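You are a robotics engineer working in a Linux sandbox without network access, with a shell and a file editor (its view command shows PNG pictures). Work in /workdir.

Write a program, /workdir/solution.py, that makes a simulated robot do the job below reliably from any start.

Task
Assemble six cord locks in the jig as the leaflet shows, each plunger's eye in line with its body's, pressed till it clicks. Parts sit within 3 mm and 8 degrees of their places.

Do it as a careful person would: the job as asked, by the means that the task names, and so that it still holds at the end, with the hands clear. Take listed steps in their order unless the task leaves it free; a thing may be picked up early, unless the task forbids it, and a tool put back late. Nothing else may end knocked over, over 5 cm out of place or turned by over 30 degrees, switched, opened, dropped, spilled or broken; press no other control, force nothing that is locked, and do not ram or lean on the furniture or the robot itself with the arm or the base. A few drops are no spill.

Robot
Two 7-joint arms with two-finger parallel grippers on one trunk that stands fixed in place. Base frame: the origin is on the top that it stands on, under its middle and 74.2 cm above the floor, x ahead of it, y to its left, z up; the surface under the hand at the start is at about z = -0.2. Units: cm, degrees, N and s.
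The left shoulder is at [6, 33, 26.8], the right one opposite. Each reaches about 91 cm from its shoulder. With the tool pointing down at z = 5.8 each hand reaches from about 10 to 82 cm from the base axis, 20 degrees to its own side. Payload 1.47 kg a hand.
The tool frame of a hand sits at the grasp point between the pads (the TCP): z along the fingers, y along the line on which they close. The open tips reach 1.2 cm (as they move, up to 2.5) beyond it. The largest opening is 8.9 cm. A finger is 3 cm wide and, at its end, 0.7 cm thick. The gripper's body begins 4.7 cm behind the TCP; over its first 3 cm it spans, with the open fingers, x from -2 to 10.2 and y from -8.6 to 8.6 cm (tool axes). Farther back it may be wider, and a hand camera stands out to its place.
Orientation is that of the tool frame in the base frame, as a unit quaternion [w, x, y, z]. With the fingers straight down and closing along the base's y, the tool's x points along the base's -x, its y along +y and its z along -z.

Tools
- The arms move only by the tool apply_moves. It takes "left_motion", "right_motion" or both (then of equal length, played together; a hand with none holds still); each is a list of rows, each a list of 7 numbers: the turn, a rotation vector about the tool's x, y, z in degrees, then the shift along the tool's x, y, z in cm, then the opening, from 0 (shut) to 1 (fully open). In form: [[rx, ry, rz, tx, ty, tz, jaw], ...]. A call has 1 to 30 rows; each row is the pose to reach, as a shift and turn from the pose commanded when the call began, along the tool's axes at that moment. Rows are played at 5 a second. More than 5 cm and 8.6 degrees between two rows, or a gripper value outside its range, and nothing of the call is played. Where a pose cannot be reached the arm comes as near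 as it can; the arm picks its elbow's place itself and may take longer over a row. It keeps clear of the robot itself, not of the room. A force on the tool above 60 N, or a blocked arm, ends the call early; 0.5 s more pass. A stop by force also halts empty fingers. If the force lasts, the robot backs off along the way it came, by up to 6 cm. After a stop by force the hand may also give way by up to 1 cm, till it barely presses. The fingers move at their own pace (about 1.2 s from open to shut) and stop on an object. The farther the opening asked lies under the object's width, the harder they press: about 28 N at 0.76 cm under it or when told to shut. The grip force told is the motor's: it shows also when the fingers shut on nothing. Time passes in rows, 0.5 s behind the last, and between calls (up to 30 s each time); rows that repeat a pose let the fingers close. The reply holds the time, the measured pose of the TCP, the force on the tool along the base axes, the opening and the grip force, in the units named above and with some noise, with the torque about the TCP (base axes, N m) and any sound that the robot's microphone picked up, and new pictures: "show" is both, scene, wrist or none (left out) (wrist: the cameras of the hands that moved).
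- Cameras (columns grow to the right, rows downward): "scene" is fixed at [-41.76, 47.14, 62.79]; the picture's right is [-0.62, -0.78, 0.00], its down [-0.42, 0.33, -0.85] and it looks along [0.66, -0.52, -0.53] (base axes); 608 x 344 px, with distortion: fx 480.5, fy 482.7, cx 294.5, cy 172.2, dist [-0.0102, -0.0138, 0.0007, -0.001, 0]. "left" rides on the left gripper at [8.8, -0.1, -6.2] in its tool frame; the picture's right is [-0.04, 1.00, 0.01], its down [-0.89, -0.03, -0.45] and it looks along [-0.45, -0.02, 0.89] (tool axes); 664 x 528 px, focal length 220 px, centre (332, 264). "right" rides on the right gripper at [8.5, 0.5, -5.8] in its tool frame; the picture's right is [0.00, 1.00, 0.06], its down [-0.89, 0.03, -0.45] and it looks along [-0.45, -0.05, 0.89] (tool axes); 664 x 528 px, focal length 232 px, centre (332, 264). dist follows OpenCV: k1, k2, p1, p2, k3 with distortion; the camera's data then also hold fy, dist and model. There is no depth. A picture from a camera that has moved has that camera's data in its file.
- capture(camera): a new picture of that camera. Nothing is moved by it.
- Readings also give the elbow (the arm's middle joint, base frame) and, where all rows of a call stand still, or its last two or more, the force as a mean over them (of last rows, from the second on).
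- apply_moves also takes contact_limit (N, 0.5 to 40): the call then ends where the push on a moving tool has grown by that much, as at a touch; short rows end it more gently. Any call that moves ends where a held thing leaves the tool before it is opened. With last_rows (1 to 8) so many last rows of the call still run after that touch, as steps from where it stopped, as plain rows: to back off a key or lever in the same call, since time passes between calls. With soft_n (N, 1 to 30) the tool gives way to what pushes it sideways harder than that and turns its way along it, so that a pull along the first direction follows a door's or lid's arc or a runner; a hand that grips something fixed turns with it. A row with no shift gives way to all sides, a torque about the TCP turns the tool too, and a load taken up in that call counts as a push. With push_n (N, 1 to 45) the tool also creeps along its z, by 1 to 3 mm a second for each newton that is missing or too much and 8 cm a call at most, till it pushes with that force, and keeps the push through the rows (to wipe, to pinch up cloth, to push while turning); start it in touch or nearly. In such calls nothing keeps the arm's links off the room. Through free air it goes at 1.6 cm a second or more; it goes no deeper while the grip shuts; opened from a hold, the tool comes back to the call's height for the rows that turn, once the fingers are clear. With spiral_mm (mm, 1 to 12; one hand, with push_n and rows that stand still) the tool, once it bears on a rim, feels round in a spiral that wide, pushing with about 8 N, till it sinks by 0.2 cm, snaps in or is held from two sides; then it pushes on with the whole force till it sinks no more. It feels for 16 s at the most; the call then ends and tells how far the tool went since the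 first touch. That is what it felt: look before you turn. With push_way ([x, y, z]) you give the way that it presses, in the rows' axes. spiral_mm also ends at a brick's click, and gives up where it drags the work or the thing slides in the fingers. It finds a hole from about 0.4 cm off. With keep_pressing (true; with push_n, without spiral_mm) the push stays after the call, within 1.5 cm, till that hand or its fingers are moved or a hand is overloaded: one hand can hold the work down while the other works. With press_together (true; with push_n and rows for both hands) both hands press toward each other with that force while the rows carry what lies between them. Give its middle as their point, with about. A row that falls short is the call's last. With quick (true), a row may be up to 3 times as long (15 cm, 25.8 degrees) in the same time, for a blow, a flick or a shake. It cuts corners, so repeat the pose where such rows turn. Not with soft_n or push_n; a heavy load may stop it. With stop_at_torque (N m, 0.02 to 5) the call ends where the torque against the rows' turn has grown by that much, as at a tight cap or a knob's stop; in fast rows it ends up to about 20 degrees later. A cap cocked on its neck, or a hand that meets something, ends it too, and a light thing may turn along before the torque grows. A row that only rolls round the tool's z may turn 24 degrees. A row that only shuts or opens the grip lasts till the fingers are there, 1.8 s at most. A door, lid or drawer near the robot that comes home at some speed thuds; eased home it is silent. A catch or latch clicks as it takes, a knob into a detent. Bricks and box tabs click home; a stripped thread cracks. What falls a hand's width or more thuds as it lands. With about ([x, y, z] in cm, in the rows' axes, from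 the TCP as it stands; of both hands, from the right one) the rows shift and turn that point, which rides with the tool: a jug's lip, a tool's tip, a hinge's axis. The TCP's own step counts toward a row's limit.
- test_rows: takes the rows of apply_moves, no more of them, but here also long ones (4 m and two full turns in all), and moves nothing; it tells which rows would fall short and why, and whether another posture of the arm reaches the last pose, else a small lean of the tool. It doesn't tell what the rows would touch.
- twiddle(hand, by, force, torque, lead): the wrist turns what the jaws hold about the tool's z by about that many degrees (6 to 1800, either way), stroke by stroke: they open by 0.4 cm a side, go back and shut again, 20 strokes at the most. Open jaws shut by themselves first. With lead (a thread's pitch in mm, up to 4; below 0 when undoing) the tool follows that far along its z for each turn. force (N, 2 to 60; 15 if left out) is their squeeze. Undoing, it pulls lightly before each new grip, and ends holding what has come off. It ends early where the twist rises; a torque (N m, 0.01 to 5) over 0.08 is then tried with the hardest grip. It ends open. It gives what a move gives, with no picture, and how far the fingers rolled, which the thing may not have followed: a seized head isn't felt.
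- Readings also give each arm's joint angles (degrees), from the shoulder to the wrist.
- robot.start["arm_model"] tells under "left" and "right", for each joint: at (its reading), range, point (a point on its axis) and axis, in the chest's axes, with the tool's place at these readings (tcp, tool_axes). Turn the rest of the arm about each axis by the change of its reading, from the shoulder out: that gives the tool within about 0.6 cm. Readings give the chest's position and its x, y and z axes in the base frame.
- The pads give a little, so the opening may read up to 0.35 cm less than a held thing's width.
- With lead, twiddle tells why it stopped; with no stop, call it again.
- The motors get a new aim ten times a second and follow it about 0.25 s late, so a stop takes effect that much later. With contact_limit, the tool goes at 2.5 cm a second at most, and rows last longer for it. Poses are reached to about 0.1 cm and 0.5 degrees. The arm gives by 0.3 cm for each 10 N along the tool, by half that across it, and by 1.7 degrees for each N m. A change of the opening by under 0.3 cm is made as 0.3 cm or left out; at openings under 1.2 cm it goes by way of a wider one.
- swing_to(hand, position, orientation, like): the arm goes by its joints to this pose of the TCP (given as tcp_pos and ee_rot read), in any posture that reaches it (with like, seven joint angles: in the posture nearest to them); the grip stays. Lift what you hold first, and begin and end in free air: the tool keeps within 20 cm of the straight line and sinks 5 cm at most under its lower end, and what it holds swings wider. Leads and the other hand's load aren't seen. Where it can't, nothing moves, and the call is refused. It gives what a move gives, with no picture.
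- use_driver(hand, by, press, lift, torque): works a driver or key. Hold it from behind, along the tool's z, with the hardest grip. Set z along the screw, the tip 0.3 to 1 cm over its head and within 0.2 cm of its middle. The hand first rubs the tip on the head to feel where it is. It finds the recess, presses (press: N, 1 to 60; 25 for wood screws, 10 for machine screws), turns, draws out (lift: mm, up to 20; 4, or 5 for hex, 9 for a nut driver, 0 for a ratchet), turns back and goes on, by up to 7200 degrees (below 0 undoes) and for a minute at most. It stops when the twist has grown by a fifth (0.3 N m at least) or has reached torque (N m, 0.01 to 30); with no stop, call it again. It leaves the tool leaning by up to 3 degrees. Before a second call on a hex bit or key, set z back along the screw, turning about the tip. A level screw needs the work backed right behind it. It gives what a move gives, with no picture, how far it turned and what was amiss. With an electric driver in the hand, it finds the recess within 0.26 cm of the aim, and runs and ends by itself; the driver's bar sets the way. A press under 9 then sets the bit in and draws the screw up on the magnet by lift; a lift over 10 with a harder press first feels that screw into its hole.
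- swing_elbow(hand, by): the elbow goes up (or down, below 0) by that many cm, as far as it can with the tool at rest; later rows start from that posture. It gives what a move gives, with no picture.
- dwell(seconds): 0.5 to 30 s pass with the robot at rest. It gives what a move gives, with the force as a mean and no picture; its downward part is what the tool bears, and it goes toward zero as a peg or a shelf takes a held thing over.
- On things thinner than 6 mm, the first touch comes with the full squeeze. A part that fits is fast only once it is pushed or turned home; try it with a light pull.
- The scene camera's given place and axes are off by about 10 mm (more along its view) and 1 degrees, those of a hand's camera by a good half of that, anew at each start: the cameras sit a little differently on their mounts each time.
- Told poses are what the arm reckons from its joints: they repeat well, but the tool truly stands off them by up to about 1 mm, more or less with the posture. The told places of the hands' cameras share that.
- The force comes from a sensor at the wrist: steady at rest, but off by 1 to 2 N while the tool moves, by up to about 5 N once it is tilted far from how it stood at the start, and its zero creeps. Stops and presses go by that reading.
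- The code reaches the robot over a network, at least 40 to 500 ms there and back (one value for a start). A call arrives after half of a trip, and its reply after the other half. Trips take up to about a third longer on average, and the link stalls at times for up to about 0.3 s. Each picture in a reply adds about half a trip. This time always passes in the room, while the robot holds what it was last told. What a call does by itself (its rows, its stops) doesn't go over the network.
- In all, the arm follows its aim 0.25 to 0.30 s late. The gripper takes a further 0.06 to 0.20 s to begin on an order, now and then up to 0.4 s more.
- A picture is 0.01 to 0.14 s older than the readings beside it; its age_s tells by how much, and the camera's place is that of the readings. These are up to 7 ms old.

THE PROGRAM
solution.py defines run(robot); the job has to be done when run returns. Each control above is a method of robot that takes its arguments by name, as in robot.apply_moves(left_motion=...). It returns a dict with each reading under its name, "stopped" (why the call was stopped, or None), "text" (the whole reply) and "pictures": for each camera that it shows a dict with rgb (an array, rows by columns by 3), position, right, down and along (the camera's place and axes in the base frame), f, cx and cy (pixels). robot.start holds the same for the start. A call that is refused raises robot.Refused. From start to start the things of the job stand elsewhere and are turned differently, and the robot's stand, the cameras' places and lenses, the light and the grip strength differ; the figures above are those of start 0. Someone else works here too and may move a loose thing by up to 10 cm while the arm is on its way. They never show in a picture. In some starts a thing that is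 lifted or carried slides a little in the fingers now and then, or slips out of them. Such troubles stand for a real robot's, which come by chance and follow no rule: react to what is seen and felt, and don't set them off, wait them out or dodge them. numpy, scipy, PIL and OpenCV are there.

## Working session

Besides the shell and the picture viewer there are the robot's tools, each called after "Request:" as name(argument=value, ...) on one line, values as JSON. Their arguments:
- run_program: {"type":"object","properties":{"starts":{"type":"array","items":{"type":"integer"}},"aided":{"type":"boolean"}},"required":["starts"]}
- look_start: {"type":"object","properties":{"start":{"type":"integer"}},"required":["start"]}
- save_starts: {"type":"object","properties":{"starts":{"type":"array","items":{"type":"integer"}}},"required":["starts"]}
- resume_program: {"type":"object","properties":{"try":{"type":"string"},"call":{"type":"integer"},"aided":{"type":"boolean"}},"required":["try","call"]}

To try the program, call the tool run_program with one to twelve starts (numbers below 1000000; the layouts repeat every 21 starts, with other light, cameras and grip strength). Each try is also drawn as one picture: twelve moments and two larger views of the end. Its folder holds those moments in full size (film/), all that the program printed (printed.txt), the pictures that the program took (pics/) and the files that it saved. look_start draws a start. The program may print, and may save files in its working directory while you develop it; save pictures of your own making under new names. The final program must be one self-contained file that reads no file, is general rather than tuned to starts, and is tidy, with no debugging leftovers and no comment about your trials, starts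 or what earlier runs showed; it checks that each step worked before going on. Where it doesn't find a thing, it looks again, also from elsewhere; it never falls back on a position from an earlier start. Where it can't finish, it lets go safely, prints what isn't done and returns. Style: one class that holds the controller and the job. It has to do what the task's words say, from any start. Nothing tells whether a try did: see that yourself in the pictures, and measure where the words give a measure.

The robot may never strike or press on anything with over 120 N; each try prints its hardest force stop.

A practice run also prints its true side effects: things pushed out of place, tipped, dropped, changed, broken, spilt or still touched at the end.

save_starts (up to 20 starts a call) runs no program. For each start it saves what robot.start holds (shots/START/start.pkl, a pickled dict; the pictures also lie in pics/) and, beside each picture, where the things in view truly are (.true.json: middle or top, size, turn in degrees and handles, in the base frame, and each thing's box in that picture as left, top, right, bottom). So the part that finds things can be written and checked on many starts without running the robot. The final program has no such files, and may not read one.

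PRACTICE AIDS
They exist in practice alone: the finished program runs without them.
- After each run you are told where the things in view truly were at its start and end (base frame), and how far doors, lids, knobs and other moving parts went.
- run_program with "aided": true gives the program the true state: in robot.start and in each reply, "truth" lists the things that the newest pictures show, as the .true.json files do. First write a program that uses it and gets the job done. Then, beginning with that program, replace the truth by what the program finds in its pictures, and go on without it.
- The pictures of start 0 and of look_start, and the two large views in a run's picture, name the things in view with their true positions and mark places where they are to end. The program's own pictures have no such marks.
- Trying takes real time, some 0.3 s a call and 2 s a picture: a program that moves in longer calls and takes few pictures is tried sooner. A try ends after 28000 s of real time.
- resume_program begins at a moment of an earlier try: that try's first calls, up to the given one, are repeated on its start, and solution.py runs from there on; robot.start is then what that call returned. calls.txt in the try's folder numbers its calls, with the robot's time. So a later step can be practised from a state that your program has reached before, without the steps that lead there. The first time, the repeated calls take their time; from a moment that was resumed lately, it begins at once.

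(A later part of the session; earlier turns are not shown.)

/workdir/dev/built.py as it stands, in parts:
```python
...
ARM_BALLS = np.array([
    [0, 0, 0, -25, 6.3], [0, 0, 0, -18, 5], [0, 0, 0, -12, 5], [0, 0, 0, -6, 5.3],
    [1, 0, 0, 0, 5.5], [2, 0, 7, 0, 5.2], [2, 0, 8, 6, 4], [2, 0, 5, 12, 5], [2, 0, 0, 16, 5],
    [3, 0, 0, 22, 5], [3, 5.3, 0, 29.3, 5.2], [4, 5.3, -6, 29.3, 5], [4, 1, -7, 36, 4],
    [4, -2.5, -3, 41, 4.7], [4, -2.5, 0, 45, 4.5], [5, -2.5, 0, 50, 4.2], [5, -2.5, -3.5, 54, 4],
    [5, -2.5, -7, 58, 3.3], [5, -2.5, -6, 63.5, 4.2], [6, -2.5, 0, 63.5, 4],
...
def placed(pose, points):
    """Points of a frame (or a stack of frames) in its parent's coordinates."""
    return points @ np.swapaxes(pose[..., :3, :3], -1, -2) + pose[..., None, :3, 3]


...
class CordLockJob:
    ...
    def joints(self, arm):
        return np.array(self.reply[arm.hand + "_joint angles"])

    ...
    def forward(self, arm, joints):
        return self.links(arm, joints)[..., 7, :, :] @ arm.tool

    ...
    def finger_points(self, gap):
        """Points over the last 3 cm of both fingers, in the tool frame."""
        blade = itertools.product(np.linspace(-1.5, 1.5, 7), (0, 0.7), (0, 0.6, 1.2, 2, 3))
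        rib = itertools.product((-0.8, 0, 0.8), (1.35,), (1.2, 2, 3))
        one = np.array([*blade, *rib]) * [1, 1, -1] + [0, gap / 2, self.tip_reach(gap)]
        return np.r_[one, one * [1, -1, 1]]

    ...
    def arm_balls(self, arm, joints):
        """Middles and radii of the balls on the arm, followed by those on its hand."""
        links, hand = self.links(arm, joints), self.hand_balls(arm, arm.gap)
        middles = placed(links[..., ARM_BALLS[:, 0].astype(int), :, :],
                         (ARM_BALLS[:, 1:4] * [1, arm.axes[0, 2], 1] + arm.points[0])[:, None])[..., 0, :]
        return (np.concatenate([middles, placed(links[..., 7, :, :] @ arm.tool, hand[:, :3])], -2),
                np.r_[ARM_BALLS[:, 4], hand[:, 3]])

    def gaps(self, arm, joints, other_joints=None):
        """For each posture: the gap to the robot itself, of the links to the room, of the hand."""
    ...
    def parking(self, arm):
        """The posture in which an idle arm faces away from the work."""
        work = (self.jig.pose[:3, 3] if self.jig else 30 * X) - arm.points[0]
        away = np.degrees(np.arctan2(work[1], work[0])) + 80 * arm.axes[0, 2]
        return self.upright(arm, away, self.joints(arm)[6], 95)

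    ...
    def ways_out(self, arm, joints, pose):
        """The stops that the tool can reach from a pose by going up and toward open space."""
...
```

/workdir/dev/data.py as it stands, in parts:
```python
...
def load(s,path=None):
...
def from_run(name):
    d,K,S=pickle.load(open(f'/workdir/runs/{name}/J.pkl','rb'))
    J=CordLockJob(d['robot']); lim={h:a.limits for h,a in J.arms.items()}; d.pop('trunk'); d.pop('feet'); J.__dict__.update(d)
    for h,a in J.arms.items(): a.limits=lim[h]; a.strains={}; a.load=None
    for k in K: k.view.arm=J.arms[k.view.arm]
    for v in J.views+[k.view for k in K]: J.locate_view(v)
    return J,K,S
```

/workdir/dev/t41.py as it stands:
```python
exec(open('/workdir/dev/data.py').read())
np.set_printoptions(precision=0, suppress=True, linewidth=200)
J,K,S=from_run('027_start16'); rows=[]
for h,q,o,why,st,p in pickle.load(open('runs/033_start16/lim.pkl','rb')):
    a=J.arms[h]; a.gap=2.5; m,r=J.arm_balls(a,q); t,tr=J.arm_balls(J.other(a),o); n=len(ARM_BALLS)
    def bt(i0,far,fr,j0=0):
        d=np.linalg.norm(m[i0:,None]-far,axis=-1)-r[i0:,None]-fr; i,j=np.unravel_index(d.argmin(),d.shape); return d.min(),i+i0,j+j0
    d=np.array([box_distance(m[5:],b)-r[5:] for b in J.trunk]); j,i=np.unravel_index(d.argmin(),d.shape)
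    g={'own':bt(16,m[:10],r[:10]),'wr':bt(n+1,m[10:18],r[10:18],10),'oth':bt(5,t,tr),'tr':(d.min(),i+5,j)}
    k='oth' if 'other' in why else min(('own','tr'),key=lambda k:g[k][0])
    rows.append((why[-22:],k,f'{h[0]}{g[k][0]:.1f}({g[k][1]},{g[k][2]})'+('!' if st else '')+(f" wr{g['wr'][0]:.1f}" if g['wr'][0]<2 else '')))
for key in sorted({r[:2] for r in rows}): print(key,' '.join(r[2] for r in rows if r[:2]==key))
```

```bash
cd /workdir && sed -i 's/031_start16/033_start16/' dev/t41.py; python3 dev/t41.py; cat runs/033_start16/log.txt | cut -c1-150 | head
```

```text
(" meet the robot's body", 'own') r1.6(49,0) r1.0(46,0) r1.6(49,0) r1.6(49,0) r-1.2(33,2) r-1.0(33,2) r-0.6(40,0) r0.5(33,2) r2.1(37,0) r2.0(40,0) r2.1(37,0) r2.2(37,0) r2.8(43,1) r2.8(43,1) r2.9(43,1) r1.8(43,1) r0.7(19,4) r1.5(19,4) r0.4(37,0) r-0.1(40,0) r0.3(37,0) r1.9(37,0) r0.6(46,0) r0.4(37,0) r0.4(46,0) r2.4(46,0) r-0.1(33,1) r-0.1(33,1) r0.1(33,1) r-0.7(33,2) r1.3(19,4) r0.9(19,4) r-0.4(46,0) r-1.0(37,0) r-0.6(46,0) r1.5(46,0) r-0.3(49,0) r-1.0(46,0) r-0.2(49,0) r1.3(49,0) r3.0(43,1) r3.2(43,1) r3.1(43,1) r2.1(43,1) l0.8(46,0) l0.9(46,0) l0.3(49,0) l0.8(46,0) l-1.0(40,0) l-0.8(40,0) l-0.6(37,0) l0.8(40,0) l0.8(19,4) l1.1(19,4) l1.0(16,4) l0.9(19,4) l0.8(18,4) l0.3(18,4) l1.0(17,4) l1.2(19,5) l0.4(17,4) l0.9(18,4) l1.6(46,0) l1.7(46,0) l1.2(49,0) l1.9(46,0) l-0.0(46,0) l0.1(46,0) l-0.6(49,0) l1.6(46,0)
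(" meet the robot's body", 'tr') r7.7(10,2) r7.5(10,2) r8.1(10,2) r9.2(10,2) r-1.4(43,1) r-1.3(46,0) r-2.9(28,1) r-0.5(45,1) r8.3(10,2) r8.2(10,2) r8.3(10,2) r9.5(10,2) r-1.8(40,0) r-2.0(49,0) r-2.0(40,0) r-0.0(45,1) r-2.7(27,1) r-1.1(37,0) r-2.8(29,1) r-1.4(27,1) r5.8(14,2) r7.4(14,2) r3.9(16,2) r7.3(14,2) r-2.8(27,1) r-1.3(40,0) r-2.7(27,1) r-1.9(35,1) r13.6(10,2) r13.3(10,2) r11.7(18,1) r15.2(10,2) r-1.8(34,1) r-1.3(40,0) r-2.3(34,1) r-1.8(36,1) r13.9(10,2) r13.6(10,2) r14.2(10,2) r15.4(10,2) r-1.6(46,0) r-1.7(37,0) r-1.7(46,0) r-0.6(45,1) r9.0(18,1) r10.4(18,1) r7.5(18,1) r11.5(18,1) r-2.9(29,1) r-3.0(27,1) r-3.0(28,1) r-1.4(29,1) r9.4(10,2) r9.1(10,2) r9.9(10,2) r11.1(10,2) r-1.1(37,0) r-2.3(34,1) r-1.3(37,0) r-0.6(36,1) r-3.1(33,1) r-2.8(33,1) r-3.1(33,1) r-3.4(33,2) r6.3(14,2) r7.2(14,2) r5.4(14,2) r7.3(14,2) r-1.8(40,0) r-2.0(49,0) r-2.0(40,0) r-0.1(40,0) r6.5(18,1) r7.7(18,1) r5.7(18,1) r9.2(18,1) r-1.6(34,1) r-2.3(34,1) r-1.2(37,0) r-1.6(36,1) r1.5(17,2) r3.3(17,2) r0.0(17,2) r1.9(17,2) r-2.3(43,1) r-1.3(46,0) r-2.3(43,1) r-1.9(45,1) r5.2(14,2) r5.4(10,2) r4.0(14,2) r5.7(14,2) r-3.0(28,1) r-1.3(46,0) r-2.8(28,1) r-1.9(44,1) r-3.7(27,1) r-2.2(25,1) r-2.9(27,1) r-2.5(35,1) r8.9(33,0) r10.0(33,0) r7.9(33,0) r9.8(33,0) r-1.8(34,0) r-3.5(27,1) r-1.8(34,0) r-1.1(34,1) r-1.1(49,0) r-1.2(46,0) r-1.3(49,0) r-0.5(49,0) l8.3(23,0) l7.3(23,0) l8.6(23,1) l9.4(23,1) l-2.9(29,1) l-3.0(27,1) l-2.9(28,1) l-1.4(29,1) l19.3(6,2) l18.3(43,1) l19.2(6,2) l19.5(6,2) l-3.7(28,1) l-3.2(28,1) l-2.1(26,1) l-2.5(44,1) l7.8(18,1) l7.1(18,1) l8.6(18,1) l10.6(18,1) l-3.3(33,2) l-1.8(33,2) l-2.7(33,2) l-3.1(33,2) l-2.9(33,2) l-1.6(49,0) l-1.6(40,0) l-0.7(33,2) l-2.6(26,1) l-2.8(25,1) l-1.8(28,1) l-1.2(28,1) l18.4(7,2) l19.0(6,2) l17.5(7,2) l18.8(7,2) l-1.7(37,0) l-2.0(37,0) l-1.9(46,0) l0.0(37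,0) l19.5(6,2) l17.6(18,1) l19.1(7,2) l19.7(6,2) l-1.1(40,0) l-0.9(40,0) l-2.3(34,1) l-0.5(40,0) l1.1(13,2) l-0.3(13,2) l2.3(10,2) l1.6(13,2) l-1.7(49,0) l-2.0(49,0) l-1.9(40,0) l-0.1(49,0) l-2.3(43,1) l-2.3(43,1) l-1.1(49,0) l-1.9(45,1) l18.8(6,2) l18.9(6,2) l18.7(6,2) l18.9(6,2) l-1.3(34,1) l-2.3(34,1) l-1.2(37,0) l-1.2(36,1) l7.3(31,1) l6.6(31,0) l8.0(31,1) l7.5(31,1) l-1.6(29,1) l-1.7(37,0) l-1.7(28,1) l-0.5(45,1) l2.2(14,2) l0.8(14,2) l3.6(14,2) l3.1(14,2) l-2.0(28,1) l-2.7(28,1) l-1.3(49,0) l-1.5(45,1) l12.1(10,2) l10.6(33,1) l12.0(10,2) l12.4(33,1) l-3.4(33,2) l-2.2(33,2) l-2.3(33,2) l-3.2(33,2) l7.3(33,0) l6.5(33,0) l8.6(33,0) l8.2(33,0) l-0.9(40,0) l-1.1(40,0) l-1.3(34,1) l-0.4(40,0) l16.8(10,2) l17.2(10,2) l16.3(10,2) l16.9(10,2) l-1.8(49,0) l-2.0(49,0) l-2.0(40,0) l-0.1(49,0) l6.3(18,1) l4.8(18,1) l8.1(18,1) l9.3(18,1) l-1.7(37,0) l-1.9(37,0) l-1.9(46,0) l-0.0(45,1)
('(1 is at the shoulder)', 'own') r0.5(19,4) r-0.0(19,4) r0.9(19,4) r1.2(19,4) l0.6(18,4) l0.1(18,4)
True
True
```

```bash
cd /workdir && grep "spring.*-25\.[678]" runs/025_start12/log.txt | cut -c1-140 | head -5; cat > dev/t41.py <<'E'
exec(open('/workdir/dev/data.py').read())
np.set_printoptions(precision=1, suppress=True, linewidth=200)
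J,K,S=from_run('027_start16'); rows=[]
import matplotlib; matplotlib.use('Agg')
E
cat > dev/t41.py <<'E'
exec(open('/workdir/dev/data.py').read())
np.set_printoptions(precision=1, suppress=True, linewidth=200)
J,K,S=from_run('027_start16'); print(J.table)
im=np.full((480,1440,3),255,'u1'); sc=18
def px(p,k): return (int(240+480*k+p[0]*sc),int(240-p[1]*sc))
for k in range(3):
    for r in (5,6.3,10): cv2.circle(im,px((0,0),k),int(r*sc),(200,200,200))
    if k<2: cv2.rectangle(im,px((-9.15,-6.55),k),px((8.05,6.55),k),(0,0,0))
for h,q,o,why,st,p in pickle.load(open('runs/033_start16/lim.pkl','rb')):
    if 'body' not in why: continue
    a=J.arms[h]; T=J.forward(a,q); C=np.array([(6,33,0),(6,-33,0),(0,0,0)]); k=np.linalg.norm(C-T[:3,3],axis=1).argmin()
    F=placed(T,J.finger_points(2.2))-C[k]; F=F[F[:,2]<F[:,2].min()+2]
    if T[2,3]<3: cv2.polylines(im,[cv2.convexHull(np.int32([px(f,k) for f in F]))],True,(0,0,255) if h=='left' else (255,0,0))
cv2.circle(im,px((4,7.3),1),9,(0,160,0),2)
cv2.imwrite('/tmp/show.png',im)
E
python3 dev/t41.py
```

```text
-0.34861750122872737
```

View /tmp/show.png

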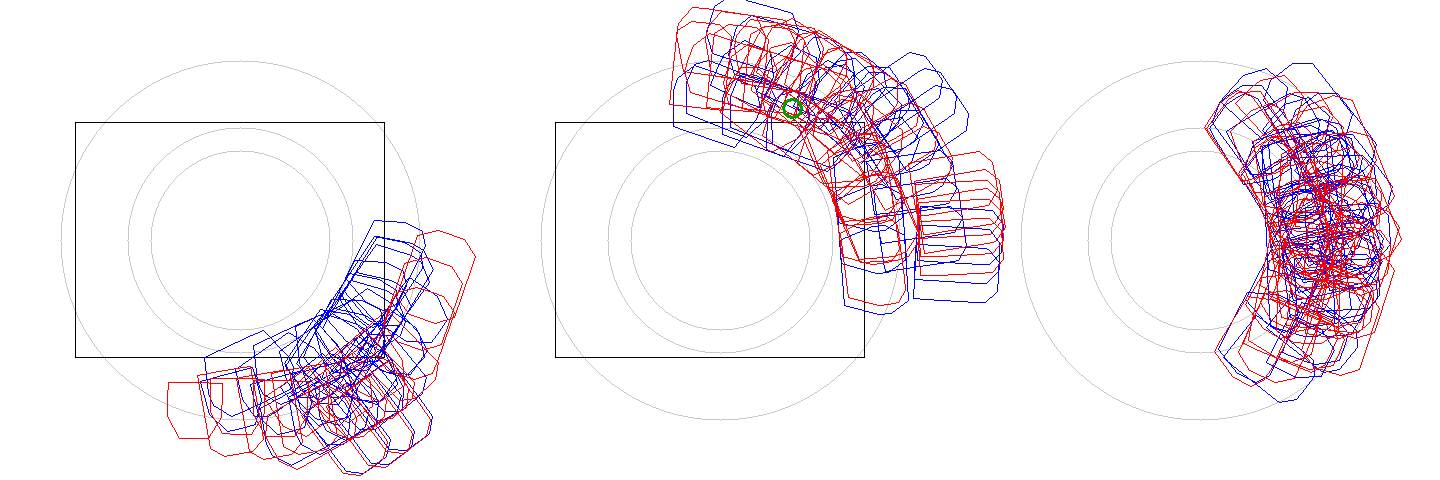

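```bash
cd /workdir && grep -h "short [lr]" runs/032*/log.txt; cat > dev/t44.py <<'E'
exec(open('/workdir/dev/data.py').read())
np.set_printoptions(precision=1, suppress=True, linewidth=200)
J,K,S=from_run('032_start12')
for a in J.arms.values():
    q=J.joints(a); print(a.hand,q,a.aim[:3,3],np.ravel(J.gaps(a,q[None])),len(J.ways_out(a,q,a.aim)),J.parking(a))
print(J.extent)
for s in S[-7:]: print(s.call,s.hand,s.start.round(),np.round(s.k['like']),s.why)
for r in ('032_start20','032_start16','032_start7'):
  J,K,S=from_run(r)
  for s in S:
    a=J.arms[s.hand]; a.gap=s.gap; g=J.gaps(a,np.linspace(s.start,s.k['like'],40),s.other)[0]
    if s.why: print(s.call,s.hand[0],s.start.round(),np.round(s.k['like']),g.min().round(1),g.argmin(),s.why[:30])
E
python3 dev/t44.py | sed 's/\. / /g; s/  */ /g'
```

```text
#341 short left [ -9. -22.  34.] [ 0.  -0.  11.3] [-0.  0. -0.] [  71.   25.   43.   91.  -18.   71. -153.] gaps [-4.2 12.5  8.8]
left [96.2 32.7 9.7 93.2 -6.3 54.6 18.1] [ -8.8 -25.3 10.5] [ 2.5 11.1 4.3] 4 [143.8 -40 0 95 0 125 18.1]
right [139.3 -40.1 0.6 95.1 0.5 124.9 129 ] [ -6.8 -22.7 53.9] [ 4.9 10.4 21.3] 4 [141.1 -40 0 95 0 125 129 ]
[37.1 28.8 21.6]
515 left [ 58 2 -2 120 -0 57 -34.] [149 -46 -19 86 -20 136 -51.] None
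517 right [ 139 -40 1 95 0 125 -143.] [ 67 -40 0 130 0 90 -30.] None
518 right [ 66 -40 0 130 0 90 -30.] [ -6 -36 -1 159 -0 57 84.] None
523 right [-23 -59 8 160 7 79 130.] [141 -40 0 95 0 125 130.] None
525 left [144 -28 -22 58 -19 147 -63.] [ 81 -14 -11 143 -3 51 -78.] None
621 left [ 35 -25 42 143 20 58 34.] [ 48 17 31 110 -10 56 24.] None
623 left [ 48 17 31 110 -10 56 24.] [ 69 -6 13 144 2 42 -69.] None
753 r [145 21 -86 138 6 85 156.] [ 98 21 -18 122 -46 44 -59.] 6.7 39 it found no way there; nothing
754 r [131 26 -78 128 6 88 149.] [ 98 21 -18 122 -46 44 -59.] 6.7 39 it found no way there; nothing
755 r [142 21 -91 124 1 97 150.] [ 98 21 -18 122 -46 44 -59.] 6.7 39 it found no way there; nothing
756 r [ 150 21 -101 118 -1 107 148.] [ 98 21 -18 122 -46 44 -59.] 6.6 38 it found no way there; nothing
757 r [141 21 -97 101 -4 120 142.] [ 98 21 -18 122 -46 44 -59.] 6.5 37 it found no way there; nothing
758 r [136 20 -95 90 -7 129 139.] [ 98 21 -18 122 -46 44 -59.] 6.4 37 it found no way there; nothing
758 r [136 20 -95 90 -7 129 139.] [123 27 -45 124 -30 37 -70.] 6.5 37 it found no way there; nothing
759 r [124 22 -88 76 -10 138 132.] [123 27 -45 124 -30 37 -70.] 6.3 37 it found no way there; nothing
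760 r [113 26 -82 67 -10 142 126.] [123 27 -45 124 -30 37 -70.] 6.2 37 it found no way there; nothing
761 r [ 89 35 -75 38 -13 156 107.] [123 27 -45 124 -30 37 -70.] 4.7 0 it found no way there; nothing
761 r [ 89 35 -75 38 -13 156 107.] [131 8 -50 117 -36 60 -76.] 4.7 0 it found no way there; nothing
761 r [ 89 35 -75 38 -13 156 107.] [131 -19 -52 143 -62 62 -60.] 4.7 0 it found no way there; nothing
761 r [ 89 35 -75 38 -13 156 107.] [ 63 6 21 116 -44 65 -71.] 4.7 0 it found no way there; nothing
144 l [ 145 -28 -24 57 -20 147 -169.] [ 69 3 32 99 -14 70 -126.] -1.5 38 it found no way there; nothing
779 r [109 28 -72 143 13 74 152.] [ 39 7 -5 126 17 81 21.] 10.1 0 it found no way there; nothing
```

```bash
cd /workdir; cat > dev/t45.py <<'E'
exec(open('/workdir/dev/data.py').read())
np.set_printoptions(precision=1, suppress=True, linewidth=200)
R=[]
for r in sorted(os.listdir('runs')):
  if r[:3] in('025','027','032'):
    J,K,S=from_run(r)
    for s in S:
        a=J.arms[s.hand]; a.gap=s.gap; q=np.linspace(s.start,s.k['like'],40); g=J.gaps(a,q,s.other)[0]
        if g.min()<3 or q[:,5].min()<2: continue
        T=J.forward(a,q); w=T[:,:3,3]; ch=w[-1]-w[0]; sh=np.clip((w-w[0])@ch/max(ch@ch,1e-6),0,1)
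        m,rad=J.arm_balls(a,q); n=len(ARM_BALLS)
        wr=(np.linalg.norm(m[:,n+1:,None]-m[:,None,10:18],axis=-1)-rad[n+1:,None]-rad[10:18]).min()
        R.append([bool(s.why),np.linalg.norm(w-w[0]-np.outer(sh,ch),axis=1).max(),np.linalg.norm(w-np.linspace(w[0],w[-1],40),axis=1).max(),w[[0,-1],2].min()-w[:,2].min(),wr,np.abs(q[-1]-q[0]).max(),w[:,2].min(),np.linalg.norm(w[-1]-s.k['position'])])
R=np.array(R); print(R[R[:,0]==1,1:]); ok=R[R[:,0]==0,1:]; print(len(ok),np.percentile(ok,[0,1,50,99,100],axis=0))
E
python3 dev/t45.py
```

```text
[[ 15.4  16.3   0.   12.5 216.1  18.    0. ]
 [ 17.8  17.8   0.    7.5  84.9   9.7   0. ]
 [  6.8   7.2   0.1  11.6 215.4   7.8   0. ]
 [  6.8   7.7   0.1  11.5 208.5   7.8   0. ]
 [  7.7   8.3   0.   11.  210.    7.9   0. ]
 [  8.7   9.1   0.    9.8 208.    7.9   0. ]
 [  9.8  10.1   0.    8.  202.    7.9   0. ]
 [ 10.8  11.    0.    6.8 198.7   7.9   0. ]
 [  8.9   9.    0.    6.8 208.9   7.9   0. ]
 [ 10.7  10.7   0.    5.9 201.7   7.9   0. ]
 [ 11.9  12.    0.    5.7 195.2   7.9   0. ]
 [ 16.5  17.2   0.    3.2 176.4   7.9   0. ]
 [ 13.3  14.8   0.    3.2 182.9  22.9   0. ]
 [ 17.3  19.5   0.    3.2 166.3  16.9   0. ]
 [ 17.9  18.3   0.    3.2 177.7  22.9   0. ]
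 [  3.9   4.5   0.9  11.1 130.9   4.9   0. ]]
1020 [[  0.    0.    0.    3.2   4.6   4.5   0. ]
 [  0.1   0.1   0.    6.1   7.3   5.5   0. ]
 [  5.1   5.3   0.   10.9  71.9  15.3   0. ]
 [ 17.6  18.2   2.2  13.5 297.9  49.8   0. ]
 [ 18.   19.5   4.   13.6 312.6  54.9   0.1]]
```

```bash
cd /workdir && ls && wc -l src/* && cat dev/mk.sh && cat src/00_head* src/05_util*
```

```text
__pycache__
dev
pics
runs
shots
solution.py
src
start0
    50 src/00_head.py
    74 src/05_util.py
    63 src/07_shapes.py
    51 src/08_things.py
    31 src/10_init.py
   196 src/20_kin.py
   217 src/30_move.py
   137 src/40_camera.py
    60 src/45_fit.py
   175 src/50_survey.py
    31 src/52_leaflet.py
    45 src/54_racks.py
   225 src/56_parts.py
   137 src/60_plan.py
   167 src/70_handle.py
   208 src/80_job.py
  1867 total
cd /workdir; cat src/*.py dev/dbg.py > solution.py; python3 -m py_compile solution.py && echo built
"""Assemble six barrel cord locks in their jig, as the leaflet shows.

Units are cm, degrees and N. A pose is a 4 x 4 matrix in the base frame.
"""
import heapq
import itertools
from types import SimpleNamespace as Record

import cv2
import numpy as np
from scipy import ndimage
from scipy.spatial.transform import Rotation

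X, Y, Z = np.eye(3)
HANDS = ("left", "right")
POINTING_DOWN = np.diag([-1.0, 1.0, -1.0])

# How far the tool may stand off its aim, since the arm moves in small steps.
LEAST_STEP = np.array([0.07] * 3 + [0.4] * 3)

# How high the hand waits over a grip, and up to what cost a planned grip counts as easy.
HOVER, EASY = 3.5, 6.0

# The force that counts as a touch, and the forces with which a plunger is pressed in turn.
TOUCH, PRESSES = 5.5, (8, 16, 24, 31, 37, 42, 45, 45, 49, 53)

# Where a part is tried in turn when it meets a rim: shifts across and along the line on which
# the fingers close, and a turn about the vertical.
AIMS = [(0, 0, 0), (0.14, 0, 0), (-0.14, 0, 0), (0, 0.12, 3), (0, -0.12, -3), (0.28, 0, 0), (-0.28, 0, 0)]

# The gripper: its widest gap, and how far the tips reach past the TCP at a gap.
WIDEST = 8.89
TIP_REACH = ([0.0, 1.0, 1.7, 3.0, 5.0, 7.0, 8.89], [2.45, 2.5, 2.52, 2.5, 2.28, 1.85, 1.2])

# Balls that cover the right arm, of which the left one is the mirror image: link, middle (from the
# shoulder, joints at zero), radius.
ARM_BALLS = np.array([
    [0, 0, 0, -25, 6.3], [0, 0, 0, -18, 5], [0, 0, 0, -12, 5], [0, 0, 0, -6, 5.3],
    [1, 0, 0, 0, 5.5], [2, 0, 7, 0, 5.2], [2, 0, 8, 6, 4], [2, 0, 5, 12, 5], [2, 0, 0, 16, 5],
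    [3, 0, 0, 22, 5], [3, 5.3, 0, 29.3, 5.2], [4, 5.3, -6, 29.3, 5], [4, 1, -7, 36, 4],
    [4, -2.5, -3, 41, 4.7], [4, -2.5, 0, 45, 4.5], [5, -2.5, 0, 50, 4.2], [5, -2.5, -3.5, 54, 4],
    [5, -2.5, -7, 58, 3.3], [5, -2.5, -6, 63.5, 4.2], [6, -2.5, 0, 63.5, 4],
    [6, -10.1, 0, 61.5, 4], [6, -9.5, 0, 66, 4.3]])

# Balls that cover the gripper's body: middle in the tool frame, radius.
PALM_BALLS = np.array([
    [0, 0, -17.5, 4.2], [0, 1.8, -13, 3.8], [0, -1.8, -13, 3.8], [0, 2.4, -9.5, 3.2],
    [0, -2.4, -9.5, 3.2], [0, 3, -6.8, 2.5], [0, -3, -6.8, 2.5], [0, 0, -6.8, 2.5],
    [-4.3, 0, -9.7, 2.2], [-4.3, 0, -11.3, 2.2], [5.5, 0, -11, 1.3]])


def unit(v):
    v = np.asarray(v, float)
    return v / np.maximum(np.linalg.norm(v, axis=-1, keepdims=True), 1e-12)


def turn(axis, degrees):
    """The rotation matrix about an axis; a stack of them for an array of angles."""
    return Rotation.from_rotvec(np.radians(degrees)[..., None] * unit(axis)).as_matrix()


def turn_vector(matrix):
    return Rotation.from_matrix(matrix).as_rotvec(degrees=True)


def angle_about(axis, a, b):
    """The angle that takes a to b about an axis."""
    a, b = (v - axis * np.sum(v * axis, -1, keepdims=True) for v in (a, b))
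    return np.degrees(np.arctan2(np.sum(np.cross(a, b) * axis, -1), np.sum(a * b, -1)))


def wrap(degrees, period=360.0):
    return (degrees + period / 2) % period - period / 2


def tilt(pose):
    """The angle between a frame's z and the vertical."""
    return np.degrees(np.arccos(np.clip(pose[..., 2, 2], -1, 1)))


def pose_of(position=(0, 0, 0), rotation=np.eye(3)):
    shape = np.broadcast_shapes(np.shape(position)[:-1], np.shape(rotation)[:-2])
    pose = np.zeros(shape + (4, 4))
    pose[..., :3, :3], pose[..., :3, 3], pose[..., 3, 3] = rotation, position, 1
    return pose


def small_pose(six):
    """The pose for a shift and a rotation vector."""
    return pose_of(six[:3], Rotation.from_rotvec(six[3:], degrees=True).as_matrix())


def raised(pose, by):
    return pose_of(Z * by) @ pose


def spun(pose, degrees):
    """The pose turned about its own z."""
    return pose @ pose_of(rotation=turn(Z, degrees))


def placed(pose, points):
    """Points of a frame (or a stack of frames) in its parent's coordinates."""
    return points @ np.swapaxes(pose[..., :3, :3], -1, -2) + pose[..., None, :3, 3]


def box(pose, half, rounding=0.0):
    return Record(pose=pose, half=np.array(half, float), rounding=rounding)


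def box_distance(points, solid):
    """Signed distance from a box whose upright edges are rounded."""
    d = np.abs((points - solid.pose[:3, 3]) @ solid.pose[:3, :3]) - solid.half
    a, b = d[..., 0] + solid.rounding, d[..., 1] + solid.rounding
    flat = np.hypot(np.maximum(a, 0), np.maximum(b, 0)) + np.minimum(np.maximum(a, b), 0)
    a, b = flat - solid.rounding, d[..., 2]
    return np.hypot(np.maximum(a, 0), np.maximum(b, 0)) + np.minimum(np.maximum(a, b), 0)


def clearance(points, radii, solids):
    """The least gap between balls (last but one axis) and any of the boxes."""
    gaps = [(box_distance(points, solid) - radii).min(-1) for solid in solids]
    return np.min(gaps, axis=0) if gaps else np.full(points.shape[:-2], 99.0)
```

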